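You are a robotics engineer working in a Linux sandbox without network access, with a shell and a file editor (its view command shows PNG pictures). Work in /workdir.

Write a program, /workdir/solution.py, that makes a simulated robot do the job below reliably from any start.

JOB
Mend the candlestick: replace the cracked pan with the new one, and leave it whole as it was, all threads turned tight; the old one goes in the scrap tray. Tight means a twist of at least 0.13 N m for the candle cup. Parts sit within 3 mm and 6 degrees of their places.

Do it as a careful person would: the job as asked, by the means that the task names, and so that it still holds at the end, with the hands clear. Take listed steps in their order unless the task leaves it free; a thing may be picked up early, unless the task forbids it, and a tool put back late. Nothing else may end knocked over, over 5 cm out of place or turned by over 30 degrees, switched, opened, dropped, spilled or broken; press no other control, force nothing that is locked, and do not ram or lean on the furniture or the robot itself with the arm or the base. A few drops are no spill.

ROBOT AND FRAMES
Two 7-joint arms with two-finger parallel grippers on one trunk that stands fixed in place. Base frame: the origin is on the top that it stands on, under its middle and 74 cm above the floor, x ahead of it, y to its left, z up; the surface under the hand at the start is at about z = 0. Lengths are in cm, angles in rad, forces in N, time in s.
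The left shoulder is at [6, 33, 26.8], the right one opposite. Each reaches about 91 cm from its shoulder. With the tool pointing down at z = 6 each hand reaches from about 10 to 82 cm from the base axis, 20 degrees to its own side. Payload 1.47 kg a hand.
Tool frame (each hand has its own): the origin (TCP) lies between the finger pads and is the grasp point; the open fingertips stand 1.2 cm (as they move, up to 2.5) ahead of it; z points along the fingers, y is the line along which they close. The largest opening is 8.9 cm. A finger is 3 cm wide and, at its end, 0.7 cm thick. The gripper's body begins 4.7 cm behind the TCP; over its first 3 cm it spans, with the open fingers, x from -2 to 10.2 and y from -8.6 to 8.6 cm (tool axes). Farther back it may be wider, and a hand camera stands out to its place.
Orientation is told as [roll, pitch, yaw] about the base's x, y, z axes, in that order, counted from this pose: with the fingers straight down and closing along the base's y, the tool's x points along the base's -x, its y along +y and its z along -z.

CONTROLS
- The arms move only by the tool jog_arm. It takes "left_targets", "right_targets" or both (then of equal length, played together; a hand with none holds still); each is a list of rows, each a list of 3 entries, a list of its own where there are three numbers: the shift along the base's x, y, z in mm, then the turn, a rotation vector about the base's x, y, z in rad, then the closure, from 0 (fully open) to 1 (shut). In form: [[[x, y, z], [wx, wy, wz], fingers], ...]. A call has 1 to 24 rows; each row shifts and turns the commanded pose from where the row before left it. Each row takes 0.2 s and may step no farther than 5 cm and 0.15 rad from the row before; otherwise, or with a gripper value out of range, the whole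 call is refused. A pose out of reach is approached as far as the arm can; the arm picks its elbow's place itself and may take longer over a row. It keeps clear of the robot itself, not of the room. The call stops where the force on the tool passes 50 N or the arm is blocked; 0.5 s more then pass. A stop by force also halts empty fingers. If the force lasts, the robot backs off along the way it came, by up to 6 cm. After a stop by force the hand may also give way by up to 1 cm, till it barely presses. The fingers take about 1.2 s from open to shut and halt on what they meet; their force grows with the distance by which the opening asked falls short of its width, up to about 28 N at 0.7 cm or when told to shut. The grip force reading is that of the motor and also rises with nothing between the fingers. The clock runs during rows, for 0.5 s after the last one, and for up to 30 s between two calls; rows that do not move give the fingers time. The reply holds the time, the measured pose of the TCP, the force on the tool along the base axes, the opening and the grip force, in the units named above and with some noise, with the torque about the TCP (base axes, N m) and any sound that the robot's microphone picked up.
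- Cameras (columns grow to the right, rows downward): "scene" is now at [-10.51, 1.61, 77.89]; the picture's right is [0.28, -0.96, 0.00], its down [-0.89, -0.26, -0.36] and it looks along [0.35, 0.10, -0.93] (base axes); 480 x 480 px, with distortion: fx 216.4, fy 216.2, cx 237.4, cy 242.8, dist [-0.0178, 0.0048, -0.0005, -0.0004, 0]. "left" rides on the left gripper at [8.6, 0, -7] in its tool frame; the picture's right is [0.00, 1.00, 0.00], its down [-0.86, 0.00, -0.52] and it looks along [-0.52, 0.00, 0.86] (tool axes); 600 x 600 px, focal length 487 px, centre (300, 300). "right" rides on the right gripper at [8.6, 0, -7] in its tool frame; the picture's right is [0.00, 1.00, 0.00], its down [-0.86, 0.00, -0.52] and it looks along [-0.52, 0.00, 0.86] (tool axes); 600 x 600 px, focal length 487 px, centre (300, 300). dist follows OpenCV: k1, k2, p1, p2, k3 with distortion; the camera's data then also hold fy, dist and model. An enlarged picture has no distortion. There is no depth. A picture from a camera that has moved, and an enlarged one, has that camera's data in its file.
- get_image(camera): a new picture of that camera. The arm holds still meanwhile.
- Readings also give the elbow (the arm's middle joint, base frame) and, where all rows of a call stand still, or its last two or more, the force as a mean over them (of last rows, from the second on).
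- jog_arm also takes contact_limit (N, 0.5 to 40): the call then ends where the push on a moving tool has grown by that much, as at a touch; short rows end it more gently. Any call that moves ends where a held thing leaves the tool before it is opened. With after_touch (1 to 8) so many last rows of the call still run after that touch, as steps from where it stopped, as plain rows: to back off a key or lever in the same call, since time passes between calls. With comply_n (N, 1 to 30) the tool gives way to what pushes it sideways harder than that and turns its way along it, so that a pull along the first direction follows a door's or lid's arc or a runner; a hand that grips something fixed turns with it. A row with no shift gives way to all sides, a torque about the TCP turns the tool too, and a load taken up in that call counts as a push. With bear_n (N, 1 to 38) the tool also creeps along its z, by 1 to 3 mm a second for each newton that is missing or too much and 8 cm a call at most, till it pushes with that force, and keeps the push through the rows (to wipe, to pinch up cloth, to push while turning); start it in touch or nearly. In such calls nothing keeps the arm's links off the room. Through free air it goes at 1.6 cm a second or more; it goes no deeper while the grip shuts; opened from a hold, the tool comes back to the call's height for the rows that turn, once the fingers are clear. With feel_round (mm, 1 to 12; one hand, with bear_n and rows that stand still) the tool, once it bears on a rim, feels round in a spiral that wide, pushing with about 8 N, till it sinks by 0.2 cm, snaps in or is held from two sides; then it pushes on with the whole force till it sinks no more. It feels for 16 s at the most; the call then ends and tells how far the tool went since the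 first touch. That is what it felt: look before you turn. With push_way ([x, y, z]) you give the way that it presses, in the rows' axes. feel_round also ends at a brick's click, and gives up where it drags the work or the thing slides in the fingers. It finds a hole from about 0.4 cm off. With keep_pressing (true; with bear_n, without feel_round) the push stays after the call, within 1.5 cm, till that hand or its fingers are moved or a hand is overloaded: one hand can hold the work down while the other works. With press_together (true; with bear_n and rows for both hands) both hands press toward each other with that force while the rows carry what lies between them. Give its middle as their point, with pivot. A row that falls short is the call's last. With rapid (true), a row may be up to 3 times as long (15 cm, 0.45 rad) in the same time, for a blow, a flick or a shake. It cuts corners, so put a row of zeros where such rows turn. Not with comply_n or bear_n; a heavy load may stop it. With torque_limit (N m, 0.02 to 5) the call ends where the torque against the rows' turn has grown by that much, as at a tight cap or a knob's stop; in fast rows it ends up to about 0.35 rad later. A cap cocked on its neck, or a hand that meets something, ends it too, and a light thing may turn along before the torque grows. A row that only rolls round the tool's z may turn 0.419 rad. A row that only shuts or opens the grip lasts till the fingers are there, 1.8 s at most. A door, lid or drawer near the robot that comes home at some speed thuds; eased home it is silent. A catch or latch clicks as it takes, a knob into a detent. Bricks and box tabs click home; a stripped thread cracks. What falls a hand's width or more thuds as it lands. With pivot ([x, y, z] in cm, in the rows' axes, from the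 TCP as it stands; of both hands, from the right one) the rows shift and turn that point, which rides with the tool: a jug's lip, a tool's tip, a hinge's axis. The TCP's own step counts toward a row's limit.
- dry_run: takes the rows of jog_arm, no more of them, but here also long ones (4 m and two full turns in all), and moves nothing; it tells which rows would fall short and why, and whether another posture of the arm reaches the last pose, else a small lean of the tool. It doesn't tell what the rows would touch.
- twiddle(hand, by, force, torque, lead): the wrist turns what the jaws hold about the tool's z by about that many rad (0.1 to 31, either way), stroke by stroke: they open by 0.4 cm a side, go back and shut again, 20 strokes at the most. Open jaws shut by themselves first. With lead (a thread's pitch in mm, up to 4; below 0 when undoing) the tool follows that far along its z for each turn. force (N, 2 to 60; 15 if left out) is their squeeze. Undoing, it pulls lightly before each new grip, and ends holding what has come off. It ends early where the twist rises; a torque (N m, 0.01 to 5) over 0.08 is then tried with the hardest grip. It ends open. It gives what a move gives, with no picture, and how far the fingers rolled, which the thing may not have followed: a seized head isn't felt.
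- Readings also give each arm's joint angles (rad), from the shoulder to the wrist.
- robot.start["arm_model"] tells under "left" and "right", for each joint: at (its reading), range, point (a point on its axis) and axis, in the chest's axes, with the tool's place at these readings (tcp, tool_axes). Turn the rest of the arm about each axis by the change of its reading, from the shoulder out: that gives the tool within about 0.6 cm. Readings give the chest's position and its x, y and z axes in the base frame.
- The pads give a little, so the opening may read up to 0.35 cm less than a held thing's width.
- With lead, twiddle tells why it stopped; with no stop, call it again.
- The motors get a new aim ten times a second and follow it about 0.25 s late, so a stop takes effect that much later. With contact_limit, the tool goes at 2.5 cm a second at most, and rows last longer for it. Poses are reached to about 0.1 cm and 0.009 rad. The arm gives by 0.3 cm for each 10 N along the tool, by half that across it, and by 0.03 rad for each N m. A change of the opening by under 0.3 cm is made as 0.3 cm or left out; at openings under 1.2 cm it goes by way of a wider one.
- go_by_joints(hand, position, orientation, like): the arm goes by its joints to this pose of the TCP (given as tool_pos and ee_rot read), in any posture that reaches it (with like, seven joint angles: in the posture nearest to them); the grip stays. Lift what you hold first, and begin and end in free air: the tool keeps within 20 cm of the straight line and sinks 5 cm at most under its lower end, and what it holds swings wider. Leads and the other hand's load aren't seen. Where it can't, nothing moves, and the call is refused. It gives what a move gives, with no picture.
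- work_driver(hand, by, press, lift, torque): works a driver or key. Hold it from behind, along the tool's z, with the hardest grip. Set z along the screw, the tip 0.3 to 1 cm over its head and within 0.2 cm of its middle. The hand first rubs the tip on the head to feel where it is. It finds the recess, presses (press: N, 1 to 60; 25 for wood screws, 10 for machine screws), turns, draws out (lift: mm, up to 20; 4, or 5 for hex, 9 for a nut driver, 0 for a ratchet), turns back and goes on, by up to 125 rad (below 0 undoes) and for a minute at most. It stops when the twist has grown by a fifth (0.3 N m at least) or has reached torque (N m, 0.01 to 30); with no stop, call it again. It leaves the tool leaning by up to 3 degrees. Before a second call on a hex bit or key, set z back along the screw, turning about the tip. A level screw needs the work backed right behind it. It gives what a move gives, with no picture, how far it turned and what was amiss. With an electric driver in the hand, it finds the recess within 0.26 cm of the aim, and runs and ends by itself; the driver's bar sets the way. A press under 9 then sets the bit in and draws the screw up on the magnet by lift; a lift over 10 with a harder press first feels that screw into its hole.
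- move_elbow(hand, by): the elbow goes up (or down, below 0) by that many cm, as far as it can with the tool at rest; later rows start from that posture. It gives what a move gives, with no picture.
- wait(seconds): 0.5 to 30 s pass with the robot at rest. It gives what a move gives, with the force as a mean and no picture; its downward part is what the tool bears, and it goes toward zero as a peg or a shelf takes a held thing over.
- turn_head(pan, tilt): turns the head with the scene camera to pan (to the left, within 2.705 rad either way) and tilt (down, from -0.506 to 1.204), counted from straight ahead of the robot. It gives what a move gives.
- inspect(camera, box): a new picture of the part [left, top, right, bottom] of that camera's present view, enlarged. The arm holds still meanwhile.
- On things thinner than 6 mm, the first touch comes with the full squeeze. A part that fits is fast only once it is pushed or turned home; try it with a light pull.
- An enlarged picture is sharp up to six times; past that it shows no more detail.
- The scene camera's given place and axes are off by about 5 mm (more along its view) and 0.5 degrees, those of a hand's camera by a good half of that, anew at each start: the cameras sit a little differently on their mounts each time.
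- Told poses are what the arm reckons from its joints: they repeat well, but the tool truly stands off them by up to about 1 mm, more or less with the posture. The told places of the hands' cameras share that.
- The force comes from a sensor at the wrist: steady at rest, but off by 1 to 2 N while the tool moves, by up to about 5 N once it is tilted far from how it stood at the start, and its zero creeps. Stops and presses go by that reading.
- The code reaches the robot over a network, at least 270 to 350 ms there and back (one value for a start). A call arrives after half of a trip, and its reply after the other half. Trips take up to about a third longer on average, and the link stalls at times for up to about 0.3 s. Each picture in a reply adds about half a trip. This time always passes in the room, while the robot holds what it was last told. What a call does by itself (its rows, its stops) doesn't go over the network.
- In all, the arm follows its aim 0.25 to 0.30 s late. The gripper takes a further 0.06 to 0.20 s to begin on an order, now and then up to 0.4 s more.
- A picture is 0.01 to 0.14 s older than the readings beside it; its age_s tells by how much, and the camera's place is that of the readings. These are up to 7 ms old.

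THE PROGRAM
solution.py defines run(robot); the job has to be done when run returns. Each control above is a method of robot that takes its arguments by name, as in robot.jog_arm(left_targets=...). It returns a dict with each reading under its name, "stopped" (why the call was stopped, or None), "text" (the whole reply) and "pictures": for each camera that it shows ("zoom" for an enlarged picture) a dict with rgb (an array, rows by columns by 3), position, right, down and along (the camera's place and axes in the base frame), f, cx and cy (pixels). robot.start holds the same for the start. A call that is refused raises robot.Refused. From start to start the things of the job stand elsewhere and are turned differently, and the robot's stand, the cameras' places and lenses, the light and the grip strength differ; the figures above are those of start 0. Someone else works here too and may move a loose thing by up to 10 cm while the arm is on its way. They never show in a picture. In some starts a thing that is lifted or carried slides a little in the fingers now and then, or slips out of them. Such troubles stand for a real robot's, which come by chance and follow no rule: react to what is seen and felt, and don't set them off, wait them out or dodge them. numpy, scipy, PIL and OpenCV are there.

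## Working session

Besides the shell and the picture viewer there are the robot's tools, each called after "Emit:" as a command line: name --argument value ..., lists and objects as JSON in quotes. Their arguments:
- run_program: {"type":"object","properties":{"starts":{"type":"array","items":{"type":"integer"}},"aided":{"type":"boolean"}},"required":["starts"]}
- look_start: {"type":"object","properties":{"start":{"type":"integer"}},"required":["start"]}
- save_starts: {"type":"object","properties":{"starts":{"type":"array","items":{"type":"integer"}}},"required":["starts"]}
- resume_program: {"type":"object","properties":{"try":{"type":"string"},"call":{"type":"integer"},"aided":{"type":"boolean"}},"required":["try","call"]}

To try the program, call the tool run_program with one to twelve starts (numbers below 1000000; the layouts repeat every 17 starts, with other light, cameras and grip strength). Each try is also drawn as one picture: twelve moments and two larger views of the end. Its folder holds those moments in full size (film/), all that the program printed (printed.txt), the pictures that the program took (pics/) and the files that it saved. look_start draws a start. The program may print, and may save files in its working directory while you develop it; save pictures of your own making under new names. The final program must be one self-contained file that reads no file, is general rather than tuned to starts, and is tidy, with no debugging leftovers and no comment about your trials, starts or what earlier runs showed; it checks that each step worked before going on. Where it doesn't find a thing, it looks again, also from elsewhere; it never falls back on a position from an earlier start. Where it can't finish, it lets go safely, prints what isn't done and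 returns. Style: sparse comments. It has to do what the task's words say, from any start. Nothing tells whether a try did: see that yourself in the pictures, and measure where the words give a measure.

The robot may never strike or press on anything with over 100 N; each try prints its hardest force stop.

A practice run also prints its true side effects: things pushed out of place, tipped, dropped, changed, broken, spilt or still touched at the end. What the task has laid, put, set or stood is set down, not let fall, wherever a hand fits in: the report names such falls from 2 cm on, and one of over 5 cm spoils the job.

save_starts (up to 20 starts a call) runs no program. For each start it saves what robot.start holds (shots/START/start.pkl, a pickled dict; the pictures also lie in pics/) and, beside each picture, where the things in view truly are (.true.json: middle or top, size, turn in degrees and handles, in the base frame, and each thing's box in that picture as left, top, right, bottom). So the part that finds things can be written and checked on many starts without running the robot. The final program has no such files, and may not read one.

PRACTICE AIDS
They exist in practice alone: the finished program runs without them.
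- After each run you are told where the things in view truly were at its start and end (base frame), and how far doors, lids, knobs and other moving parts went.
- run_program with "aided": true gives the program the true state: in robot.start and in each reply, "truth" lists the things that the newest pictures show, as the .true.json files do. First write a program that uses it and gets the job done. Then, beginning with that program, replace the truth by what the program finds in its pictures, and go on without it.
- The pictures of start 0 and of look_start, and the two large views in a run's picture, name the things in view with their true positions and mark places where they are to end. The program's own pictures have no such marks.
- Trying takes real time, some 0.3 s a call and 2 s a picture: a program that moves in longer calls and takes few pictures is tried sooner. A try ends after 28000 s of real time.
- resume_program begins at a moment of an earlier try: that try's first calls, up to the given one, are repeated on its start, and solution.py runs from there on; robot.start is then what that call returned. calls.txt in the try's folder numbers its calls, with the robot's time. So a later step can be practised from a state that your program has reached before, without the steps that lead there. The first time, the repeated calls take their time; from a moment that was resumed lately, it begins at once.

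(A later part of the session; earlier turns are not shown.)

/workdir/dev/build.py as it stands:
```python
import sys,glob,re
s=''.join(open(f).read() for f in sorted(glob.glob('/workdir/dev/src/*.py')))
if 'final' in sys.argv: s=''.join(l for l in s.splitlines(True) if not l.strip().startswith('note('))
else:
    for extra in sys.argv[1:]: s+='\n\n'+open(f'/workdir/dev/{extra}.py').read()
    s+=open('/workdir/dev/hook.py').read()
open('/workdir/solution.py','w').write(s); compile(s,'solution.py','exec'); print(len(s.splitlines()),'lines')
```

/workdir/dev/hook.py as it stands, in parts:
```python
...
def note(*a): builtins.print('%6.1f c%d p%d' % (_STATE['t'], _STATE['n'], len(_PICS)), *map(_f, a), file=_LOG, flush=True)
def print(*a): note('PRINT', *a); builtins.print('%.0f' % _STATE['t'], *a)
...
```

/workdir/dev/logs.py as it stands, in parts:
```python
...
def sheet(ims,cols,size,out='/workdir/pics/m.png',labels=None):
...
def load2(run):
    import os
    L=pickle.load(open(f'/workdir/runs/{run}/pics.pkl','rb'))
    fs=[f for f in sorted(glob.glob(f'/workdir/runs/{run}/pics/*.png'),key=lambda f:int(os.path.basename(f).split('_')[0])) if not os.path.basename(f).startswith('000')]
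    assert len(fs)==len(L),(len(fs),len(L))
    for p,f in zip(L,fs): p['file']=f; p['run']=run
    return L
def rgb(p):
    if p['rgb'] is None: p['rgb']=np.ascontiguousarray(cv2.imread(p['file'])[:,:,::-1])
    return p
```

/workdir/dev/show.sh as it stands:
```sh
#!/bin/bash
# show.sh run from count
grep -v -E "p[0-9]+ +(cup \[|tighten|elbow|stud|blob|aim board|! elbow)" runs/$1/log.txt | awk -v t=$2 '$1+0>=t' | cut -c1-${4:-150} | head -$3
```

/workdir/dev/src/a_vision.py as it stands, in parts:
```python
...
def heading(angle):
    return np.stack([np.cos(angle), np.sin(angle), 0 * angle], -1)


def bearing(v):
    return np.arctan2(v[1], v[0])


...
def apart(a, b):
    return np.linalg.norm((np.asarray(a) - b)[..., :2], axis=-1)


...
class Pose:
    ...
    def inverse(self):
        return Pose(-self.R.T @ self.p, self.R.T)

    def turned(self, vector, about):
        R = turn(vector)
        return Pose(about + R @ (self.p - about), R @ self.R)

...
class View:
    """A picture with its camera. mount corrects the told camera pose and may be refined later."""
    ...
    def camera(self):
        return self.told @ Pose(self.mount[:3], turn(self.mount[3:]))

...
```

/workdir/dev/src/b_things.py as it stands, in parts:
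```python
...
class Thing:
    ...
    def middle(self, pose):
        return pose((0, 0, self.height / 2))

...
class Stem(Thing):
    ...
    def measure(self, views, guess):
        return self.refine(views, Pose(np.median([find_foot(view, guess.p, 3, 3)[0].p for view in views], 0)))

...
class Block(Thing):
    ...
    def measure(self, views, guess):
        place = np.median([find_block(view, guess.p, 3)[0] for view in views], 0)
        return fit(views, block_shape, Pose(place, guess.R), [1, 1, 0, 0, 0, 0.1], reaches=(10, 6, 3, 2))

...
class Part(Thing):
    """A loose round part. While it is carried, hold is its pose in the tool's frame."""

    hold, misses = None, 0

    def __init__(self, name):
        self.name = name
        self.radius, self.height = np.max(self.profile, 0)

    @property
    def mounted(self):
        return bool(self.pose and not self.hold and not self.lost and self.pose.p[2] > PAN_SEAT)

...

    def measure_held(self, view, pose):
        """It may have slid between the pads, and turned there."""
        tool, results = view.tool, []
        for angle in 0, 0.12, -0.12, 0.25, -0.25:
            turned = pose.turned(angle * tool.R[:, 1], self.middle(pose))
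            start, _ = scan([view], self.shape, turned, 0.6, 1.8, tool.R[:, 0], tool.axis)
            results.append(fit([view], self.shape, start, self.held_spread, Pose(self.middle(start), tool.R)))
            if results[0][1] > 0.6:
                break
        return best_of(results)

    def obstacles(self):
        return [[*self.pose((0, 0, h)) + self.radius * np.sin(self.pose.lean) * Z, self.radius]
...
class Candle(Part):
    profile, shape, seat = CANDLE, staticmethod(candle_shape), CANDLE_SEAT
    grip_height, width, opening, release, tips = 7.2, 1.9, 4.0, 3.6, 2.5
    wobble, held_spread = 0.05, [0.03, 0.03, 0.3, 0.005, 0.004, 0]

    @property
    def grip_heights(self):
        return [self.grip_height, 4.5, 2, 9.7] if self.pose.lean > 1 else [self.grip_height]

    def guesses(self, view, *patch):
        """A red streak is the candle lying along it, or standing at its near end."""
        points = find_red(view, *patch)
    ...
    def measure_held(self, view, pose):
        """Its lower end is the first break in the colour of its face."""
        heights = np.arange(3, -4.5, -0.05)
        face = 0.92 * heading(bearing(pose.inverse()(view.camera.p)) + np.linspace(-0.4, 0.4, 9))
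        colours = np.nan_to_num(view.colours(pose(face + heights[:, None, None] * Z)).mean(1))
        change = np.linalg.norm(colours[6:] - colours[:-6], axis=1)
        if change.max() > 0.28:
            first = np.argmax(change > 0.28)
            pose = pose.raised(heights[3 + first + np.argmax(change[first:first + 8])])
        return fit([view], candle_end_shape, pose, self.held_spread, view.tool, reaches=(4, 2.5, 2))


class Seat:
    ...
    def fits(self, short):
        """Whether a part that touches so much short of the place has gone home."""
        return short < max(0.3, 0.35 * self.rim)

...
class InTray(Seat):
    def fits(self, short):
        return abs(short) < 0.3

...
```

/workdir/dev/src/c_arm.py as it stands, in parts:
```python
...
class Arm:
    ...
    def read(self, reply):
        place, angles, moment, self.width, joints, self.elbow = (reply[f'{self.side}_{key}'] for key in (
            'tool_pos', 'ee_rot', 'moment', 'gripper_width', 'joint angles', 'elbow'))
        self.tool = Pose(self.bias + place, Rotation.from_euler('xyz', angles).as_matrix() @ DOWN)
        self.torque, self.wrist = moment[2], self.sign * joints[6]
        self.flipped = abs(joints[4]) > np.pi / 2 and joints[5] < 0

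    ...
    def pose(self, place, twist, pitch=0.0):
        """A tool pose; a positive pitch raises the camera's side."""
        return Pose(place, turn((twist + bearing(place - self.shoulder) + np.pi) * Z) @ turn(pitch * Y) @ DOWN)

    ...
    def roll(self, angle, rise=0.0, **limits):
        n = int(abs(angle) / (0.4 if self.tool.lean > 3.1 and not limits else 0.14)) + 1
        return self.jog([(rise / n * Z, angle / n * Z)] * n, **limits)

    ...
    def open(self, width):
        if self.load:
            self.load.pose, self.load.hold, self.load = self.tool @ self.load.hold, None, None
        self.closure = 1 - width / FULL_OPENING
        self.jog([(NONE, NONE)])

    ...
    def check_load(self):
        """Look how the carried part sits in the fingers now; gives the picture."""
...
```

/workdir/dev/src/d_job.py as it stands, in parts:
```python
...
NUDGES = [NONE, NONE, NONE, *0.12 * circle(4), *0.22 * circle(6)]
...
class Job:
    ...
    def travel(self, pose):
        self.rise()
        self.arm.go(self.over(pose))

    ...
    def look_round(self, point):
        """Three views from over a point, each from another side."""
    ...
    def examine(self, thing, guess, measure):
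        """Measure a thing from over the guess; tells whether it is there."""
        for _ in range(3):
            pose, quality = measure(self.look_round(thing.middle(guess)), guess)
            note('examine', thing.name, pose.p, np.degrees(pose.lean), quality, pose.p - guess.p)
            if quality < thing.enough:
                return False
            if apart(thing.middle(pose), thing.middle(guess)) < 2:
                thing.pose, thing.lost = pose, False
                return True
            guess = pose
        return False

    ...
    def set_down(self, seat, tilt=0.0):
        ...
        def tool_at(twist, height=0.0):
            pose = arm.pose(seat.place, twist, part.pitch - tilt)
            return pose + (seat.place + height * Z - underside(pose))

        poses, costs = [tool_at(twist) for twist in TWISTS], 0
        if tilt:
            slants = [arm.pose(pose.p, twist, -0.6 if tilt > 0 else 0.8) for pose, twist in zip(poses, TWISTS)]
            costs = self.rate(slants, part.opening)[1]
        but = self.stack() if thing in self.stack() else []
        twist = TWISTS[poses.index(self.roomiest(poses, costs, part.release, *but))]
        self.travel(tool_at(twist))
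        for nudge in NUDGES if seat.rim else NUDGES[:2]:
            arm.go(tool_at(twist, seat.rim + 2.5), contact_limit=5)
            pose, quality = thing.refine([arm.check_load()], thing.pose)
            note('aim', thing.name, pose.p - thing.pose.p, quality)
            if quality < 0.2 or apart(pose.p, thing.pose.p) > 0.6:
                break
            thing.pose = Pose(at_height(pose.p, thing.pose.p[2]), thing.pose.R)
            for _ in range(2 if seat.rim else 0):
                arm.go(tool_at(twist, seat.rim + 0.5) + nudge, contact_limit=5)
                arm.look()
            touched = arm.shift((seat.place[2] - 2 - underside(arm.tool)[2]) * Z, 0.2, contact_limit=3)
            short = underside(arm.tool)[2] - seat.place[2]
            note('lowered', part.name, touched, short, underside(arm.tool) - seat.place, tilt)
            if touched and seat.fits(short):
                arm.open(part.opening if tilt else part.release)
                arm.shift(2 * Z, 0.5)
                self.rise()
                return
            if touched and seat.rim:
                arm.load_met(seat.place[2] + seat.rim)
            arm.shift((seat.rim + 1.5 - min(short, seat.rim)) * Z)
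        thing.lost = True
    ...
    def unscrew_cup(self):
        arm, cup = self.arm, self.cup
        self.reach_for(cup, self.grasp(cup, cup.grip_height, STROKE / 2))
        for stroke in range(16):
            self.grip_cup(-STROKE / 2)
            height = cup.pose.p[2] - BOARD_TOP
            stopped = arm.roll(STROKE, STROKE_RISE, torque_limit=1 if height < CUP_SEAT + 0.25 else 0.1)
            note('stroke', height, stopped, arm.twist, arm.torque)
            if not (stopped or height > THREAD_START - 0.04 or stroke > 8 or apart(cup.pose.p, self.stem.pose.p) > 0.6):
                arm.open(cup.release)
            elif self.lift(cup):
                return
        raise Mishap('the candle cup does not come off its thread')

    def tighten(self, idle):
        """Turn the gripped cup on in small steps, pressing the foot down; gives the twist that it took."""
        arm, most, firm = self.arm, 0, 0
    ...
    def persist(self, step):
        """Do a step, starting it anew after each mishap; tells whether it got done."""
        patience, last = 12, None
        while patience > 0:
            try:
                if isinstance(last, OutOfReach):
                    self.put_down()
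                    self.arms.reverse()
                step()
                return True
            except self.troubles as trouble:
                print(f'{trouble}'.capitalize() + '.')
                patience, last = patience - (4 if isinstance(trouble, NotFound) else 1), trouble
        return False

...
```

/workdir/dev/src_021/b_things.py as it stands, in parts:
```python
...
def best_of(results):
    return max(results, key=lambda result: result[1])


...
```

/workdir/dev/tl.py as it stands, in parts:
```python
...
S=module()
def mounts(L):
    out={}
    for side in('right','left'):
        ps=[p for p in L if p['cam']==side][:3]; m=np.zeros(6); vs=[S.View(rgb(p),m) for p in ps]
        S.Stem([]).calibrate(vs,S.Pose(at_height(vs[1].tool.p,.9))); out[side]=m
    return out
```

```bash
cd /workdir && python - <<'EOF'
def sub(path, a, b):
    s = open(path).read(); assert s.count(a) == 1, (path, a); open(path, 'w').write(s.replace(a, b))
sub('dev/src/d_job.py',
"""            note('stroke', height, stopped, arm.twist, arm.torque)
            if not (stopped or height > THREAD_START - 0.04 or stroke > 8 or apart(cup.pose.p, self.stem.pose.p) > 0.6):
                arm.open(cup.release)
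""",
"""            note('stroke', height, stopped, arm.twist, arm.torque)
            if stopped:
                # Turning it on a little frees a cup that has caught on the thread's start.
                for angle in -0.7, 1.2:
                    arm.roll(angle, torque_limit=0.1)
            may_be_off = height > THREAD_START - 0.04 or apart(cup.pose.p, self.stem.pose.p) > 0.6
            if not (stopped or may_be_off or stroke > 8):
                arm.open(cup.release)
""")
sub('dev/src/d_job.py',
"""        self.travel(tool_at(twist))
        for nudge""",
"""        self.travel(tool_at(twist))
        arm.check_load()
        for nudge""")
EOF
dev/show.sh 054_start170 325 16 120; echo ...; dev/show.sh 054_start170 770 34 120
```

```text
 325.8 c181 p51   ! (heard: thud)
 325.8 c181 p51 DROP candle cup [27.65  9.08 21.35]
 327.6 c182 p51 PRINT The candle cup slipped out of the fingers.
 336.6 c189 p54 examine candle cup [25.37  7.35  0.75] 0.479 0.478 [-2.27 -1.73 -0.15]
 351.0 c195 p57 examine candle cup [25.27  7.35  0.78] 1.729 0.395 [-0.1   0.01  0.02]
 367.8 c202 p60 examine candlestick [20.32  3.61  0.9 ] 0.000 0.629 [-0.02 -0.04 -0.  ]
 374.9 c208 p63 examine candle cup [21.89 -1.13  1.86] 102.883 0.219 [  1.57  -4.74 -11.24]
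 396.7 c220 p69 examine candle cup [25.32  7.33  0.74] 1.524 0.455 [ 1.18 -0.75 -0.16]
 411.2 c226 p72 examine candle cup [25.38  7.33  0.83] 0.813 0.396 [0.06 0.   0.1 ]
 433.2 c238 p78 examine candle cup [25.38  7.33  0.82] 0.589 0.432 [-1.68 -1.5  -0.08]
 447.3 c244 p81 examine candle cup [25.37  7.32  0.81] 0.926 0.394 [-0.01 -0.   -0.01]
 461.9 c250 p84 examine candle cup [25.37  7.36  0.81] 0.361 0.461 [ 0.06 -1.72 -0.09]
 461.9 c250 p84 holds candle cup [-4.44 -8.49 -0.09] 0.361
 461.9 c250 p84 DONE take_cup_off
 480.9 c258 p87 examine scrap tray [ 22.2 -12.4   0.9] 0.000 0.593 [ 0.4 -0.4  0. ]
 488.7 c264 p90 examine cracked pan [20.37  3.6  12.75] 0.662 0.568 [ 0.05 -0.04  0.05]
...
 780.0 c431 p140 examine candle cup [25.36  7.33  0.77] 0.473 0.472 [-1.76 -1.53 -0.13]
 794.4 c437 p143 examine candle cup [25.37  7.31  0.8 ] 1.100 0.364 [ 0.   -0.02  0.03]
 808.4 c443 p146 examine candle cup [25.35  7.39  0.82] 0.872 0.420 [-0.02 -1.73 -0.08]
 841.2 c458 p150 examine candle cup [25.38  7.34  0.81] 0.592 0.418 [-0.62 -1.41 -0.09]
 865.4 c471 p156 examine candle cup [25.34  7.36  0.82] 0.924 0.360 [-0.16  0.61 -0.08]
 880.6 c477 p159 examine candle cup [25.35  7.34  0.83] 0.789 0.440 [-1.15 -1.66 -0.07]
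 895.9 c483 p162 examine candle cup [25.38  7.33  0.81] 0.578 0.376 [ 0.03 -0.01 -0.02]
 924.1 c497 p168 examine candle cup [25.34  7.34  0.81] 0.824 0.409 [-0.41 -0.91 -0.09]
 954.4 c512 p174 examine candle cup [25.36  7.36  0.87] 0.537 0.402 [ 0.61 -1.14 -0.03]
 988.8 c529 p180 PRINT The candle cup is not to be seen.
1006.6 c538 p183 examine candle cup [25.37  7.33  0.8 ] 0.530 0.378 [-0.   -0.03 -0.01]
1028.4 c550 p189 examine candle cup [25.35  7.29  0.84] 1.222 0.353 [ 0.22 -0.07 -0.06]
1043.4 c556 p192 examine candle cup [25.34  7.32  0.84] 0.938 0.380 [ 0.22 -0.04 -0.06]
1058.3 c562 p195 examine candle cup [25.38  7.32  0.8 ] 0.472 0.471 [-1.74 -1.54 -0.1 ]
1073.5 c568 p198 examine candle cup [25.38  7.32  0.83] 0.620 0.392 [-0.   -0.    0.03]
1101.2 c579 p202 examine candle cup [25.37  7.32  0.8 ] 0.567 0.431 [-0.63 -1.43 -0.1 ]
1101.2 c579 p202 holds candle cup [  4.99   3.73 -12.8 ] 0.567
1101.2 c579 p202 room 1.226 1.601 [-0.19  0.23  0.  ] 1.616
1121.7 c585 p203 reach candle cup [-0.35 -0.25 -0.51] 0.428 [ 0.    0.12 -0.06]
1124.8 c587 p204 reach candle cup [0.09 0.04 0.15] 0.450 [ 0.   -0.01  0.01]
1135.4 c593 p205 held candle cup [ 1.15 -0.02  4.05] -19.995 0.491 2.950
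1135.4 c593 p205 room 2.061 0.595 [ 0.34  0.09 -0.  ] 0
1148.8 c598 p206 held candle cup [ 1.16 -0.03  4.06] -20.305 0.466 2.950
1153.6 c599 p206 lowered candle cup True -0.126 [-0.    0.12 -0.13] 0
1167.1 c608 p209 examine candle cup [33.66  9.68  0.88] 0.101 0.557 [ 0.06 -0.15  0.1 ]
1167.1 c608 p209 holds candle cup [ 13.28   6.09 -12.72] 0.101
1167.1 c608 p209 room 2.303 0.400 [ 0. -0.  0.] 0.031
1179.5 c613 p210 reach candle cup [-0.03  0.07 -0.13] 0.506 [-0.06 -0.02  0.04]
1182.8 c615 p211 reach candle cup [-0.03 -0.07  0.11] 0.602 [ 0.01 -0.03 -0.  ]
1193.1 c621 p212 held candle cup [-0.04 -0.03  4.03] -0.029 0.517 2.880
1193.1 c621 p212 room 6.860 0.001 [ 0.  0. -0.] 0
1197.6 c625 p213 held candle cup [-0.1  -0.02  4.12] -0.408 0.513 2.880
1197.6 c625 p213 aim candlestick [-0.04  0.    0.  ] 0.703
1205.2 c630 p215 lowered candle cup True 0.001 [-0.03  0.11  0.  ] 0.000
```

```bash
cd /workdir && python - <<'EOF'
def sub(path, a, b):
    s = open(path).read(); assert s.count(a) == 1, (path, a); open(path, 'w').write(s.replace(a, b))
sub('dev/src/d_job.py',
"""        for _ in range(3):
            pose, quality = measure(self.look_round(thing.middle(guess)), guess)""",
"""        for strictness in 1, 0.85, 0.85:
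            pose, quality = measure(self.look_round(thing.middle(guess)), guess)""")
sub('dev/src/d_job.py', "if quality < thing.enough:", "if quality < strictness * thing.enough:")
EOF
python dev/build.py x_slip
```

```text
1479 lines
```

Emit:
run_program --starts '[170,172,173,179,180,181,182,183]'

```text
start 170: the program ran to its end; ended at 1608 s after 913 calls; force stops 0; side effects: cs cracked was dropped, not set down; picture: runs/056_start170/film.png
truly, at the start (base frame, cm): candlestick stem middle [20.4, 3.6, 7.6], turned -83.0 degrees; new pan middle [24.7, 31.3, 1.6], turned -53.0 degrees; red candle middle [20.4, 3.6, 21.0], turned -83.0 degrees; candle cup middle [20.4, 3.6, 15.3], turned -83.0 degrees; cracked pan middle [20.4, 3.6, 13.4], turned -83.0 degrees; scrap tray top [22.4, -12.4, 1.3], turned -91.0 degrees; candlestick leaflet middle [52.5, 0.6, 13.3], turned -88.0 degrees; candlestick project board middle [26.6, 5.5, 1.5], turned -91.0 degrees
truly, at the end (base frame, cm): candlestick stem middle [20.4, 3.6, 7.6], turned -83.0 degrees; new pan middle [24.7, 31.3, 1.6], turned -53.0 degrees; red candle middle [15.6, 15.8, 1.8], turned -155.0 degrees; candle cup middle [30.5, 4.3, 2.3], turned 169.0 degrees; cracked pan middle [-3.7, -22.8, 0.7], turned -111.0 degrees; scrap tray top [22.4, -12.4, 1.3], turned -91.0 degrees; scrap tray middle [22.4, -12.4, 2.2], turned -91.0 degrees
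102 The candle slipped out of the fingers.
330 The candle cup slipped out of the fingers.
455 The cracked pan slipped out of the fingers.
705 The cracked pan is not to be seen.
835 The left elbow would swing too wide.
1043 The right elbow would swing too wide.
1309 The cracked pan is not to be seen.
1603 The cracked pan is not to be seen.
1608 Not done: scrap old pan, fit new pan, screw cup on, put candle in.

start 172: the program ran to its end; ended at 1088 s after 593 calls; force stops 0; side effects: none; picture: runs/056_start172/film.png
truly, at the start (base frame, cm): candlestick stem middle [23.9, -2.6, 7.6], turned -127.0 degrees; new pan middle [29.7, 16.8, 1.6], turned -167.0 degrees; red candle middle [23.9, -2.6, 21.0], turned -127.0 degrees; candle cup middle [23.9, -2.6, 15.3], turned -127.0 degrees; cracked pan middle [23.9, -2.6, 13.4], turned -127.0 degrees; scrap tray top [25.3, -23.5, 1.3], turned -92.0 degrees; candlestick leaflet middle [59.0, 0.8, 13.3], turned -86.0 degrees; candlestick project board middle [29.8, -5.6, 1.5], turned -92.0 degrees
truly, at the end (base frame, cm): candlestick stem middle [24.0, -2.5, 7.6], turned -126.0 degrees; new pan middle [24.0, -2.6, 13.4], turned 113.0 degrees; red candle middle [24.0, -2.6, 21.0], turned 25.0 degrees; candle cup middle [24.0, -2.5, 15.3], turned -3.0 degrees; cracked pan middle [25.1, -23.5, 2.0], turned -132.0 degrees; scrap tray top [25.3, -23.5, 1.3], turned -92.0 degrees; candlestick project board middle [29.8, -5.6, 1.5], turned -92.0 degrees; scrap tray middle [25.3, -23.5, 2.2], turned -92.0 degrees
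301 The candle cup slipped out of the fingers.
435 The cracked pan slipped out of the fingers.
880 The candle slipped out of the fingers.
1088 The candlestick is mended.

start 173: the program ran to its end; ended at 248 s after 123 calls; force stops 0; side effects: cs candle is still touched; picture: runs/056_start173/film.png
truly, at the start (base frame, cm): candlestick stem middle [26.1, 0.7, 7.6], turned -90.0 degrees; new pan middle [24.9, 20.3, 1.6], turned -101.0 degrees; red candle middle [26.1, 0.7, 21.0], turned -90.0 degrees; candle cup middle [26.1, 0.7, 15.3], turned -90.0 degrees; cracked pan middle [26.1, 0.7, 13.4], turned -90.0 degrees; scrap tray top [23.7, -21.5, 1.3], turned -100.0 degrees; candlestick leaflet middle [61.5, -3.0, 13.3], turned -91.0 degrees; candlestick project board middle [30.8, -4.5, 1.5], turned -100.0 degrees; scrap tray middle [23.7, -21.5, 2.2], turned -100.0 degrees
truly, at the end (base frame, cm): candlestick stem middle [26.1, 0.7, 7.6], turned -90.0 degrees; new pan middle [24.9, 20.3, 1.6], turned -101.0 degrees; red candle middle [37.1, -10.9, 31.1], turned -68.0 degrees; candle cup middle [26.1, 0.7, 15.3], turned -90.0 degrees; cracked pan middle [26.1, 0.7, 13.4], turned -90.0 degrees; scrap tray top [23.7, -21.5, 1.3], turned -100.0 degrees; candlestick leaflet middle [61.5, -3.0, 13.3], turned -91.0 degrees; candlestick project board middle [30.8, -4.5, 1.5], turned -100.0 degrees; scrap tray middle [23.7, -21.5, 2.2], turned -100.0 degrees
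109 The hand met something on its way.
120 The hand met something on its way.
130 The hand met something on its way.
141 The hand met something on its way.
152 The hand met something on its way.
163 The hand met something on its way.
174 The hand met something on its way.
185 The hand met something on its way.
196 The hand met something on its way.
207 The hand met something on its way.
218 The hand met something on its way.
229 The hand met something on its way.
243 While clearing away: the hand met something on its way.
247 Not done: take candle out, take cup off, scrap old pan, fit new pan, screw cup on, put candle in.

start 179: the program ran to its end; ended at 891 s after 544 calls; force stops 0; side effects: none; picture: runs/056_start179/film.png
truly, at the start (base frame, cm): candlestick stem middle [24.3, 2.3, 7.6], turned -81.0 degrees; new pan middle [20.3, 19.0, 1.6], turned 36.0 degrees; red candle middle [24.3, 2.3, 21.0], turned -81.0 degrees; candle cup middle [24.3, 2.3, 15.3], turned -81.0 degrees; cracked pan middle [24.3, 2.3, 13.4], turned -81.0 degrees; scrap tray top [21.3, -20.1, 1.3], turned -92.0 degrees; candlestick leaflet middle [52.2, -2.8, 13.3], turned -91.0 degrees; scrap tray middle [21.3, -20.1, 2.2], turned -92.0 degrees; candlestick project board middle [26.0, -2.3, 1.5], turned -92.0 degrees
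truly, at the end (base frame, cm): candlestick stem middle [24.3, 2.2, 7.6], turned -78.0 degrees; new pan middle [24.3, 2.2, 13.4], turned 136.0 degrees; red candle middle [24.2, 2.2, 21.0], turned -148.0 degrees; candle cup middle [24.3, 2.2, 15.3], turned 34.0 degrees; cracked pan middle [21.4, -20.1, 2.0], turned 12.0 degrees; scrap tray top [21.3, -20.3, 1.3], turned -92.0 degrees; candlestick project board middle [26.0, -2.3, 1.5], turned -92.0 degrees; candlestick leaflet middle [52.2, -2.8, 13.3], turned -91.0 degrees
278 The candle cup slipped out of the fingers.
400 The cracked pan slipped out of the fingers.
604 The candle cup slipped out of the fingers.
826 The candle slipped out of the fingers.
891 The candlestick is mended.

start 180: the program ran to its end; ended at 1217 s after 680 calls; force stops 0; side effects: none; picture: runs/056_start180/film.png
truly, at the start (base frame, cm): candlestick stem middle [33.8, 6.1, 7.6], turned -47.0 degrees; new pan middle [18.7, 1.6, 1.5], turned -37.0 degrees; red candle middle [33.8, 6.1, 21.0], turned -47.0 degrees; candle cup middle [33.8, 6.1, 15.3], turned -47.0 degrees; cracked pan middle [33.8, 6.1, 13.4], turned -47.0 degrees; scrap tray top [27.1, -15.5, 1.3], turned -93.0 degrees; candlestick leaflet middle [58.7, 13.2, 13.3], turned -87.0 degrees; scrap tray middle [27.1, -15.5, 2.2], turned -93.0 degrees
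truly, at the end (base frame, cm): candlestick stem middle [33.8, 6.1, 7.6], turned -47.0 degrees; new pan middle [33.9, 6.2, 13.4], turned -68.0 degrees; red candle middle [33.9, 6.1, 21.0], turned 65.0 degrees; candle cup middle [33.8, 6.1, 15.3], turned -144.0 degrees; cracked pan middle [27.0, -15.5, 2.0], turned -36.0 degrees; scrap tray top [27.1, -15.5, 1.3], turned -93.0 degrees; candlestick project board middle [32.0, 2.3, 1.5], turned -93.0 degrees; candlestick leaflet middle [58.7, 13.2, 13.3], turned -87.0 degrees
92 The candle slipped out of the fingers.
380 The cracked pan slipped out of the fingers.
602 The candle cup slipped out of the fingers.
1021 The candle slipped out of the fingers.
1217 The candlestick is mended.

start 181: the program ran to its end; ended at 1075 s after 594 calls; force stops 0; side effects: none; picture: runs/056_start181/film.png
truly, at the start (base frame, cm): candlestick stem middle [26.7, 1.9, 7.6], turned -116.0 degrees; new pan middle [31.3, 14.1, 1.6], turned 124.0 degrees; red candle middle [26.7, 1.9, 21.0], turned -116.0 degrees; candle cup middle [26.7, 1.9, 15.3], turned -116.0 degrees; cracked pan middle [26.7, 1.9, 13.4], turned -116.0 degrees; scrap tray top [24.8, -19.3, 1.3], turned -96.0 degrees; candlestick leaflet middle [59.6, -7.5, 13.3], turned -88.0 degrees; scrap tray middle [24.8, -19.3, 2.2], turned -96.0 degrees
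truly, at the end (base frame, cm): candlestick stem middle [26.6, 1.8, 7.6], turned -118.0 degrees; new pan middle [26.7, 1.9, 13.4], turned 72.0 degrees; red candle middle [26.6, 1.8, 21.0], turned -117.0 degrees; candle cup middle [26.6, 1.8, 15.3], turned 73.0 degrees; cracked pan middle [24.7, -19.2, 2.0], turned 33.0 degrees; scrap tray top [24.8, -19.3, 1.3], turned -96.0 degrees; candlestick project board middle [30.8, -1.8, 1.5], turned -96.0 degrees; scrap tray middle [24.8, -19.3, 2.2], turned -96.0 degrees
322 The cracked pan slipped out of the fingers.
562 The new pan slipped out of the fingers.
660 The candle cup slipped out of the fingers.
1075 The candlestick is mended.

start 182: the program ran to its end; ended at 1096 s after 636 calls; force stops 0; side effects: none; picture: runs/056_start182/film.png
truly, at the start (base frame, cm): candlestick stem middle [24.6, -3.7, 7.6], turned -112.0 degrees; new pan middle [30.5, 20.2, 1.6], turned -150.0 degrees; red candle middle [24.6, -3.7, 21.0], turned -112.0 degrees; candle cup middle [24.6, -3.7, 15.3], turned -112.0 degrees; cracked pan middle [24.6, -3.7, 13.4], turned -112.0 degrees; scrap tray top [24.7, -20.9, 1.3], turned -97.0 degrees; scrap tray middle [24.7, -20.9, 2.2], turned -97.0 degrees; candlestick project board middle [30.8, -3.5, 1.5], turned -97.0 degrees; candlestick leaflet middle [60.0, -0.8, 13.3], turned -86.0 degrees
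truly, at the end (base frame, cm): candlestick stem middle [24.6, -3.7, 7.6], turned -112.0 degrees; new pan middle [24.7, -3.7, 13.4], turned -151.0 degrees; red candle middle [24.7, -3.7, 21.0], turned 28.0 degrees; candle cup middle [24.6, -3.7, 15.3], turned -174.0 degrees; cracked pan middle [24.7, -20.9, 2.0], turned -90.0 degrees; scrap tray top [24.7, -21.0, 1.3], turned -97.0 degrees; candlestick project board middle [30.8, -3.6, 1.5], turned -97.0 degrees; scrap tray middle [24.7, -21.0, 2.2], turned -97.0 degrees
89 The candle slipped out of the fingers.
322 The candle cup slipped out of the fingers.
394 The cracked pan slipped out of the fingers.
602 The candle cup slipped out of the fingers.
998 The candle slipped out of the fingers.
1027 The candle has moved.
1096 The candlestick is mended.

start 183: the program ran to its end; ended at 232 s after 120 calls; force stops 0; side effects: cs candle is still touched; picture: runs/056_start183/film.png
truly, at the start (base frame, cm): candlestick stem middle [37.2, 5.3, 7.6], turned -100.0 degrees; new pan middle [18.2, 2.9, 1.5], turned 102.0 degrees; red candle middle [37.2, 5.3, 21.0], turned -100.0 degrees; candle cup middle [37.2, 5.3, 15.3], turned -100.0 degrees; cracked pan middle [37.2, 5.3, 13.4], turned -100.0 degrees; scrap tray top [26.1, -11.9, 1.3], turned -151.0 degrees; candlestick leaflet middle [58.8, -8.0, 13.3], turned -84.0 degrees
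truly, at the end (base frame, cm): candlestick stem middle [37.2, 5.3, 7.6], turned -100.0 degrees; new pan middle [18.3, 2.9, 1.5], turned 101.0 degrees; red candle middle [39.9, -9.6, 31.5], turned -130.0 degrees; candle cup middle [37.2, 5.3, 15.3], turned -100.0 degrees; cracked pan middle [37.2, 5.3, 13.4], turned -100.0 degrees; scrap tray top [26.2, -11.9, 1.3], turned -151.0 degrees; candlestick leaflet middle [58.8, -8.0, 13.3], turned -84.0 degrees; candlestick project board middle [31.3, -4.3, 1.5], turned -92.0 degrees; scrap tray middle [26.2, -11.9, 2.2], turned -151.0 degrees
99 The hand met something on its way.
110 The hand met something on its way.
120 The hand met something on its way.
131 The hand met something on its way.
142 The hand met something on its way.
152 The hand met something on its way.
163 The hand met something on its way.
173 The hand met something on its way.
184 The hand met something on its way.
195 The hand met something on its way.
205 The hand met something on its way.
216 The hand met something on its way.
229 While clearing away: the hand met something on its way.
232 Not done: take candle out, take cup off, scrap old pan, fit new pan, screw cup on, put candle in.
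```

```bash
cd /workdir && dev/show.sh 056_start173 95 9 130; dev/show.sh 056_start183 84 9 130; cat dev/logs.py | head -40; cat dev/t_held.py | head -30
```

```text
  95.0 c55 p15 held candle [ 0.06 -0.05  8.33] -0.406 0.502 1.920
  95.0 c55 p15 room 2.597 0.001 [ 0.    0.01 -0.  ] 0
  97.6 c57 p15 DROP candle [29.01  3.31 29.39]
 101.1 c60 p16 held candle [ 0.06 -0.05  8.33] -0.406 0.109 1.890
 108.6 c61 p16 PRINT The hand met something on its way.
 108.6 c61 p16 room 2.597 0.001 [ 0.    0.01 -0.  ] 0
 112.0 c65 p17 held candle [ 0.06 -0.05  8.33] -0.406 0.119 1.890
 119.6 c66 p17 PRINT The hand met something on its way.
 119.6 c66 p17 room 2.597 0.001 [ 0.    0.01 -0.  ] 0
  86.4 c52 p15 held candle [-0.06 -0.04  8.44] 0.052 0.530 1.920
  86.4 c52 p15 room 2.294 0.398 [-0. -0.  0.] 0
  88.7 c54 p15 DROP candle [37.38  8.67 29.34]
  91.6 c57 p16 held candle [-0.06 -0.04  8.44] 0.052 0.290 1.830
  99.2 c58 p16 PRINT The hand met something on its way.
  99.2 c58 p16 room 2.294 0.398 [-0. -0.  0.] 0
 102.2 c62 p17 held candle [-0.06 -0.04  8.44] 0.052 0.178 1.800
 109.7 c63 p17 PRINT The hand met something on its way.
 109.7 c63 p17 room 2.294 0.398 [-0. -0.  0.] 0
import pickle, glob, cv2, numpy as np
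def load(run):
    L=pickle.load(open(f'/workdir/runs/{run}/log.pkl','rb'))
    for p in L:
        p['rgb']=cv2.imdecode(p['rgb'],1); p['run']=run
    return L
def runs(pat='*'): return sorted(r.split('/')[-2] for r in glob.glob(f'/workdir/runs/{pat}/log.pkl'))
def sheet(ims,cols,size,out='/workdir/pics/m.png',labels=None):
    o=[]
    for i,im in enumerate(ims):
        h,w=im.shape[:2]; k=size/max(h,w)
        im=cv2.resize(np.ascontiguousarray(im),(int(w*k),int(h*k)),interpolation=cv2.INTER_AREA if k<1 else cv2.INTER_CUBIC)
        c=np.zeros((size,size,3),np.uint8); c[:im.shape[0],:im.shape[1]]=im[:,:,::-1]
        if labels: cv2.putText(c,labels[i],(3,14),0,0.45,(0,255,255),1)
        o.append(c)
    while len(o)%cols: o.append(np.zeros_like(o[0]))
    cv2.imwrite(out,np.vstack([np.hstack(o[i:i+cols]) for i in range(0,len(o),cols)]))
def load2(run):
    import os
    L=pickle.load(open(f'/workdir/runs/{run}/pics.pkl','rb'))
    fs=[f for f in sorted(glob.glob(f'/workdir/runs/{run}/pics/*.png'),key=lambda f:int(os.path.basename(f).split('_')[0])) if not os.path.basename(f).startswith('000')]
    assert len(fs)==len(L),(len(fs),len(L))
    for p,f in zip(L,fs): p['file']=f; p['run']=run
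    return L
def rgb(p):
    if p['rgb'] is None: p['rgb']=np.ascontiguousarray(cv2.imread(p['file'])[:,:,::-1])
    return p
import sys,re; sys.path[:0]=['dev']
from tl import *
np.set_printoptions(suppress=True,precision=2,linewidth=200)
def meas(v,pose):
    heights = np.arange(3, -4, -0.05)
    face = 0.92 * heading(bearing(pose.inverse()(v.camera.p)) + np.linspace(-0.4, 0.4, 9))
    colours = np.nan_to_num(v.colours(pose(face + heights[:, None, None] * Z)).mean(1))
    change = np.linalg.norm(colours[6:] - colours[:-6], axis=1)
    first = np.argmax(change > 0.28)
    pose = pose.raised(heights[3 + first + np.argmax(change[first:first + 8])])
    R=float(sys.argv[2]); prof=[(0,0),(R-.076,0),(R,.3),(R,9.9),(.86,11),(0,11.1)]
    top=pose.inverse()(v.tool((0,0,2.6)))[2]
    sh=lambda eye:[r for r in S.outline(prof,S.RED,eye,0.08) if r[0][2]<top+TOP]
    return S.fit([v],sh,pose,[.5,.05,1.5,.01,.15,0],S.Pose(pose((0,0,5.5)),v.tool.R),reaches=(5,4,3,2.5,2))
TOP=float(sys.argv[1]); allr=[]
for r in sorted(glob.glob('runs/017*')):
    r=r.split('/')[1]; L=load2(r); M=mounts(L); rows=[]
    for line in open(f'runs/{r}/log.txt'):
        m=re.match(r'.* p(\d+) held candle \[',line)
        if not m: continue
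        p=L[int(m[1])-1]; v=S.View(rgb(p),M[p['cam']]); T=v.tool
        po,q=meas(v,T@S.Pose([0,0,8.4],S.DOWN)); l=T.inverse()@po
        rows.append([*l.p,np.degrees(l.axis[0]),q])
    if '110' in r: print(r,np.array(rows)[:12])
    else: allr+=rows; print(r,np.mean(rows,0),np.std(rows,0))
print(np.mean(allr,0),np.std(allr,0))
```

```bash
cd /workdir && python - <<'EOF'
import sys; sys.path[:0]=['dev']
from logs import *
ims=[]
for r in '056_start173','056_start183':
    L=load2(r); ims+=[rgb(L[i])['rgb'][150:600,75:525] for i in (14,15)]
sheet(ims,4,260)
EOF
```

```text
(no output)
```

View /workdir/pics/m.png

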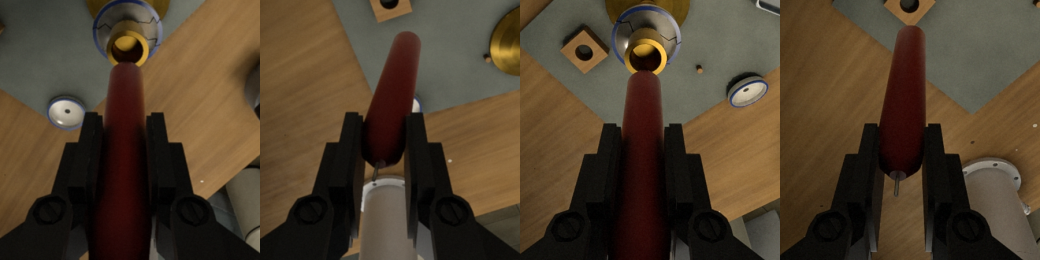

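```bash
cd /workdir && python - <<'EOF'
def sub(path, a, b):
    s = open(path).read(); assert s.count(a) == 1, (path, a); open(path, 'w').write(s.replace(a, b))
sub('dev/src/b_things.py',
'''    def measure_held(self, view, pose):
        """Its lower end is the first break in the colour of its face."""
''',
'''    def measure_held(self, view, pose):
        """It may have slid down as far as its tip, and then hang askew."""
        tool, results = view.tool, []
        for skew in sorted(np.linspace(-0.18, 0.18, 13), key=abs):
            results.append(self.fit_end(view, pose.turned(skew * tool.R[:, 0], tool(PAD * Z))))
            if results[0][1] > 0.35:
                break
        return best_of(results)

    def fit_end(self, view, pose):
        """Its lower end is the first break in the colour of its face."""
''')
sub('dev/src/b_things.py', "heights = np.arange(3, -4.5, -0.05)", "heights = np.arange(3, -5, -0.05)")
sub('dev/src/b_things.py', "    hold, misses = None, 0\n", "    hold, misses, slack = None, 0, 0\n")
sub('dev/src/b_things.py', '''"""A loose round part. While it is carried, hold is its pose in the tool's frame."""''',
 '''"""A loose round part. While it is carried, hold is its pose in the tool's frame; it can slide by slack."""''')
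sub('dev/src/b_things.py', "    wobble, held_spread = 0.05, [0.03, 0.03, 0.3, 0.005, 0.004, 0]", "    slack, wobble, held_spread = 4, 0.05, [0.03, 0.03, 0.3, 0.005, 0.004, 0]")
sub('dev/src/d_job.py',
"""        arm.check_load()
        for nudge in NUDGES if seat.rim else NUDGES[:2]:
            arm.go(tool_at(twist, seat.rim + 2.5), contact_limit=5)
""",
"""        arm.check_load()
        slack = 0 if seat.rim else part.slack
        for nudge in NUDGES if seat.rim else NUDGES[:2]:
            arm.go(tool_at(twist, seat.rim + slack + 2.5), contact_limit=5)
""")
sub('dev/src/d_job.py', "if touched and seat.fits(short):", "if touched and seat.fits(short - slack):")
sub('dev/src/d_job.py', "                if isinstance(last, OutOfReach):\n", "                if isinstance(last, OutOfReach) or patience in (9, 6, 3):\n")
sub('dev/src/d_job.py', '''"""Do a step, starting it anew after each mishap; tells whether it got done."""''',
 '''"""Do a step, starting anew after each mishap and at times with the other hand; tells whether it got done."""''')
EOF
python dev/build.py x_slip; cat dev/tl.py | head -20; cat > /tmp/th.py <<'EOF'
import sys,re; sys.path[:0]=['dev']
from tl import *
np.set_printoptions(suppress=True,precision=2,linewidth=200)
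for r,idx in ('056_start173',(14,15,16,17,20)),('056_start183',(14,15,16,17,20)),('054_start173',(15,16)):
    L=load2(r); M=mounts(L)
    for i in idx:
        p=L[i]; v=S.View(rgb(p),M[p['cam']]); T=v.tool; c=S.Candle('c')
        po,q=c.measure_held(v,T@S.Pose([0,0,8.4],S.DOWN)); l=T.inverse()@po
        print(r,i,l.p,l.axis,round(q,2))
EOF
python /tmp/th.py
```

```text
1489 lines
import sys,time; sys.path[:0]=['dev','dev/src']
from logs import *
from a_vision import *
DOWN=np.diag([-1.,1,-1])
def tool(p): s=p['cam']; return Pose(p['last'][s+'_tool_pos'],Rotation.from_euler('xyz',p['last'][s+'_ee_rot']).as_matrix()@DOWN)
def calib(L,tag='calib'):
    m=np.zeros(6); ps=[p for p in L if p['tag'] in('calib','ringA') and p['cam']=='left'][:4]; vs=[View(p,m) for p in ps]
    c=np.array(ps[0]['T']['candlestick stem']['centre'])
    f=Pose(np.mean([find_foot(v,c,3,3)[0].p for v in vs],0))
    f,q=fit(vs,stem_shape(),f,[1,1,0,0,0,0],calibrate=True,reaches=(12,8,4))
    f,q=fit(vs,stem_shape(True,False,True),f,[1,1,0,0,0,0],calibrate=True,reaches=(12,8,4,3,2))
    return m,f,q,vs
def draw(p,v,items,box=(0,0,600),size=600):
    x,y,s=box; K=size/s; im=(255*(p['rgb'][y:y+s,x:x+s]/255.)**0.6).astype(np.uint8); im=cv2.resize(im,(size,size),interpolation=cv2.INTER_CUBIC)
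    for sh,po in items:
        for q in v.project(edge_samples(v,sh,po)[0]): cv2.circle(im,tuple(np.round(((q+.5-[x,y])*K-0.5)*16).astype(int)),16,(0,255,0),-1,cv2.LINE_AA,4)
    return im
import types
def module():
    m=types.ModuleType('sol'); m.note=lambda *a:None
056_start173 14 [ 0.01 -0.06  8.4 ] [-0.  0. -1.] 0.53
056_start173 15 [0.   0.66 8.33] [-0.   -0.09 -1.  ] 0.25
056_start173 16 [ 0.01  1.48 13.13] [-0.   -0.12 -0.99] 0.39
056_start173 17 [ 0.01  1.41 12.83] [-0.   -0.12 -0.99] 0.36
056_start173 20 [ 0.    1.18 11.73] [-0.   -0.11 -0.99] 0.55
056_start183 14 [ 0.03 -0.07  8.3 ] [-0.  0. -1.] 0.7
056_start183 15 [0.   0.25 8.31] [-0.   -0.03 -1.  ] 0.29
056_start183 16 [0.   0.24 8.4 ] [-0.   -0.03 -1.  ] 0.31
056_start183 17 [0.01 0.22 8.51] [-0.   -0.03 -1.  ] 0.38
056_start183 20 [0.   0.2  8.42] [-0.   -0.03 -1.  ] 0.29
054_start173 15 [ 0.01 -0.02  8.28] [-0.  0. -1.] 0.44
054_start173 16 [-0.02  0.   11.98] [ 0. -0. -1.] 0.32
```

```bash
cd /workdir && cat > /tmp/th2.py <<'EOF'
import sys,re; sys.path[:0]=['dev']
from tl import *
np.set_printoptions(suppress=True,precision=2,linewidth=220)
for r,i,sk in ('056_start173',15,0.11),('056_start183',15,0.03),('056_start183',14,0),('056_start173',14,0):
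    L=load2(r); M=mounts(L)
    p=L[i]; v=S.View(rgb(p),M[p['cam']]); T=v.tool
    pose=(T@S.Pose([0,0,8.4],S.DOWN)).turned(-sk*T.R[:,0],T(1.2*Z))
    heights = np.arange(3, -6, -0.05)
    face = 0.92 * heading(bearing(pose.inverse()(v.camera.p)) + np.linspace(-0.4, 0.4, 9))
    colours = np.nan_to_num(v.colours(pose(face + heights[:, None, None] * Z)).mean(1))
    change = np.linalg.norm(colours[6:] - colours[:-6], axis=1)
    print(r,i,(T.inverse()@pose).p); print(' chg',change[::6]); print(' red',(colours@S.RED)[3::6])
EOF
python /tmp/th2.py
```

```text
056_start173 15 [0.   0.79 8.36]
 chg [0.03 0.06 0.02 0.07 0.04 0.04 0.03 0.11 0.09 0.01 0.07 0.03 0.08 0.07 0.06 0.05 0.03 0.05 0.07 0.08 0.08 0.09 0.04 0.02 0.05 0.11 0.14 0.43 0.38]
 red [ 0.91  0.87  0.88  0.85  0.83  0.82  0.81  0.77  0.72  0.7   0.71  0.68  0.67  0.63  0.59  0.58  0.55  0.53  0.51  0.48  0.46  0.44  0.41  0.37  0.36  0.34  0.31  0.2   0.   -0.08]
056_start183 15 [-0.    0.22  8.4 ]
 chg [0.03 0.04 0.06 0.05 0.07 0.11 0.16 0.03 0.03 0.13 0.05 0.02 0.02 0.01 0.06 0.05 0.06 0.03 0.06 0.1  0.05 0.06 0.09 0.07 0.03 0.01 0.04 0.04 0.11]
 red [1.02 1.04 0.97 1.01 0.93 0.97 0.93 0.92 0.92 0.9  0.86 0.8  0.82 0.76 0.8  0.78 0.75 0.71 0.72 0.67 0.67 0.63 0.63 0.61 0.57 0.58 0.52 0.53 0.49 0.45]
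056_start183 14 [-0.   0.   8.4]
 chg [0.04 0.1  0.12 0.12 0.04 0.08 0.04 0.02 0.25 1.89 0.08 0.12 0.12 0.17 0.23 0.63 1.27 0.97 0.7  0.44 0.2  0.12 0.2  0.08 0.05 0.1  0.9  0.29 0.08]
 red [ 0.76  0.74  0.7   0.65  0.62  0.55  0.54  0.53  0.53  0.45  0.44  0.47  0.48  0.56  0.57  0.27 -0.23 -0.4  -0.47 -0.45 -0.42 -0.41 -0.39 -0.48 -0.43 -0.42 -0.37 -0.36 -0.26 -0.26]
056_start173 14 [0.  0.  8.4]
 chg [0.08 0.08 0.1  0.15 0.04 0.05 0.01 0.05 0.11 1.25 1.   0.12 0.09 0.15 0.44 1.28 0.9  0.6  0.34 0.14 0.05 0.02 0.01 0.24 0.77 0.09 0.05 0.13 0.25]
 red [ 0.73  0.72  0.68  0.62  0.58  0.55  0.54  0.53  0.48  0.43  0.45  0.44  0.43  0.4   0.3  -0.15 -0.4  -0.45 -0.44 -0.42 -0.42 -0.42 -0.42 -0.4  -0.49 -0.5  -0.46 -0.41 -0.33 -0.26]
```

```bash
cd /workdir && python - <<'EOF'
def sub(path, a, b):
    s = open(path).read(); assert s.count(a) == 1, (path, a); open(path, 'w').write(s.replace(a, b))
sub('dev/src/b_things.py',
'''        """It may have slid down as far as its tip, and then hang askew."""
        tool, results = view.tool, []
        for skew in sorted(np.linspace(-0.18, 0.18, 13), key=abs):
            results.append(self.fit_end(view, pose.turned(skew * tool.R[:, 0], tool(PAD * Z))))
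            if results[0][1] > 0.35:
                break
        return best_of(results)

    def fit_end(self, view, pose):
''', '')
sub('dev/src/b_things.py', "heights = np.arange(3, -5, -0.05)", "heights = np.arange(3, -4.5, -0.05)")
EOF
python dev/build.py x_slip; dev/show.sh 056_start170 450 8 120; grep -c examine runs/056_start170/log.txt
```

```text
1480 lines
 450.3 c242 p78 held cracked pan [ 0.07 -0.02  2.3 ] -0.541 0.617 5.650
 450.3 c242 p78 room 0.827 0.601 [ 0.01  0.01 -0.  ] 0
 453.1 c244 p78   ! (heard: thud)
 453.1 c244 p78 DROP cracked pan [21.2  -4.48 19.83]
 455.3 c245 p78 PRINT The cracked pan slipped out of the fingers.
 463.3 c251 p81 examine cracked pan [20.36 -6.61  2.93] 150.615 0.085 [-0.84 -2.14  2.03]
 473.6 c257 p84 examine candlestick [20.34  3.57  0.9 ] 0.000 0.766 [-0.   -0.01  0.  ]
 480.7 c263 p87 examine cracked pan [18.77  5.49  2.3 ] 50.447 0.140 [ -1.57   1.92 -10.4 ]
80
```

Emit:
run_program --starts '[173,183]'

```text
start 173: the program ran to its end; ended at 1107 s after 590 calls; force stops 0; side effects: none; picture: runs/057_start173/film.png
truly, at the start (base frame, cm): candlestick stem middle [26.1, 0.7, 7.6], turned -90.0 degrees; new pan middle [24.9, 20.3, 1.6], turned -101.0 degrees; red candle middle [26.1, 0.7, 21.0], turned -90.0 degrees; candle cup middle [26.1, 0.7, 15.3], turned -90.0 degrees; cracked pan middle [26.1, 0.7, 13.4], turned -90.0 degrees; scrap tray top [23.7, -21.5, 1.3], turned -100.0 degrees; candlestick leaflet middle [61.5, -3.0, 13.3], turned -91.0 degrees; candlestick project board middle [30.8, -4.5, 1.5], turned -100.0 degrees; scrap tray middle [23.7, -21.5, 2.2], turned -100.0 degrees
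truly, at the end (base frame, cm): candlestick stem middle [26.1, 0.7, 7.6], turned -91.0 degrees; new pan middle [26.2, 0.7, 13.4], turned -128.0 degrees; red candle middle [26.1, 0.8, 21.0], turned -144.0 degrees; candle cup middle [26.1, 0.7, 15.3], turned -55.0 degrees; cracked pan middle [23.5, -21.5, 2.0], turned 42.0 degrees; scrap tray top [23.7, -21.5, 1.3], turned -100.0 degrees; candlestick project board middle [30.8, -4.5, 1.5], turned -100.0 degrees
101 The candle slipped out of the fingers.
270 The candle cup slipped out of the fingers.
393 The cracked pan slipped out of the fingers.
514 The new pan slipped out of the fingers.
971 The candle slipped out of the fingers.
1107 The candlestick is mended.

start 183: the program ran to its end; ended at 964 s after 561 calls; force stops 0; side effects: none; picture: runs/057_start183/film.png
truly, at the start (base frame, cm): candlestick stem middle [37.2, 5.3, 7.6], turned -100.0 degrees; new pan middle [18.2, 2.9, 1.5], turned 102.0 degrees; red candle middle [37.2, 5.3, 21.0], turned -100.0 degrees; candle cup middle [37.2, 5.3, 15.3], turned -100.0 degrees; cracked pan middle [37.2, 5.3, 13.4], turned -100.0 degrees; scrap tray top [26.1, -11.9, 1.3], turned -151.0 degrees; candlestick leaflet middle [58.8, -8.0, 13.3], turned -84.0 degrees
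truly, at the end (base frame, cm): candlestick stem middle [37.1, 5.4, 7.6], turned -100.0 degrees; new pan middle [37.1, 5.4, 13.4], turned 82.0 degrees; red candle middle [37.2, 5.4, 21.0], turned -167.0 degrees; candle cup middle [37.1, 5.4, 15.3], turned -20.0 degrees; cracked pan middle [26.1, -11.8, 2.0], turned -123.0 degrees; scrap tray top [26.1, -11.9, 1.3], turned -151.0 degrees; candlestick leaflet middle [58.8, -8.0, 13.3], turned -84.0 degrees; candlestick project board middle [31.3, -4.3, 1.5], turned -92.0 degrees; scrap tray middle [26.1, -11.9, 2.2], turned -151.0 degrees
87 The candle slipped out of the fingers.
385 The new pan slipped out of the fingers.
564 The candle cup slipped out of the fingers.
797 The candle slipped out of the fingers.
838 The hand met something on its way.
964 The candlestick is mended.
```

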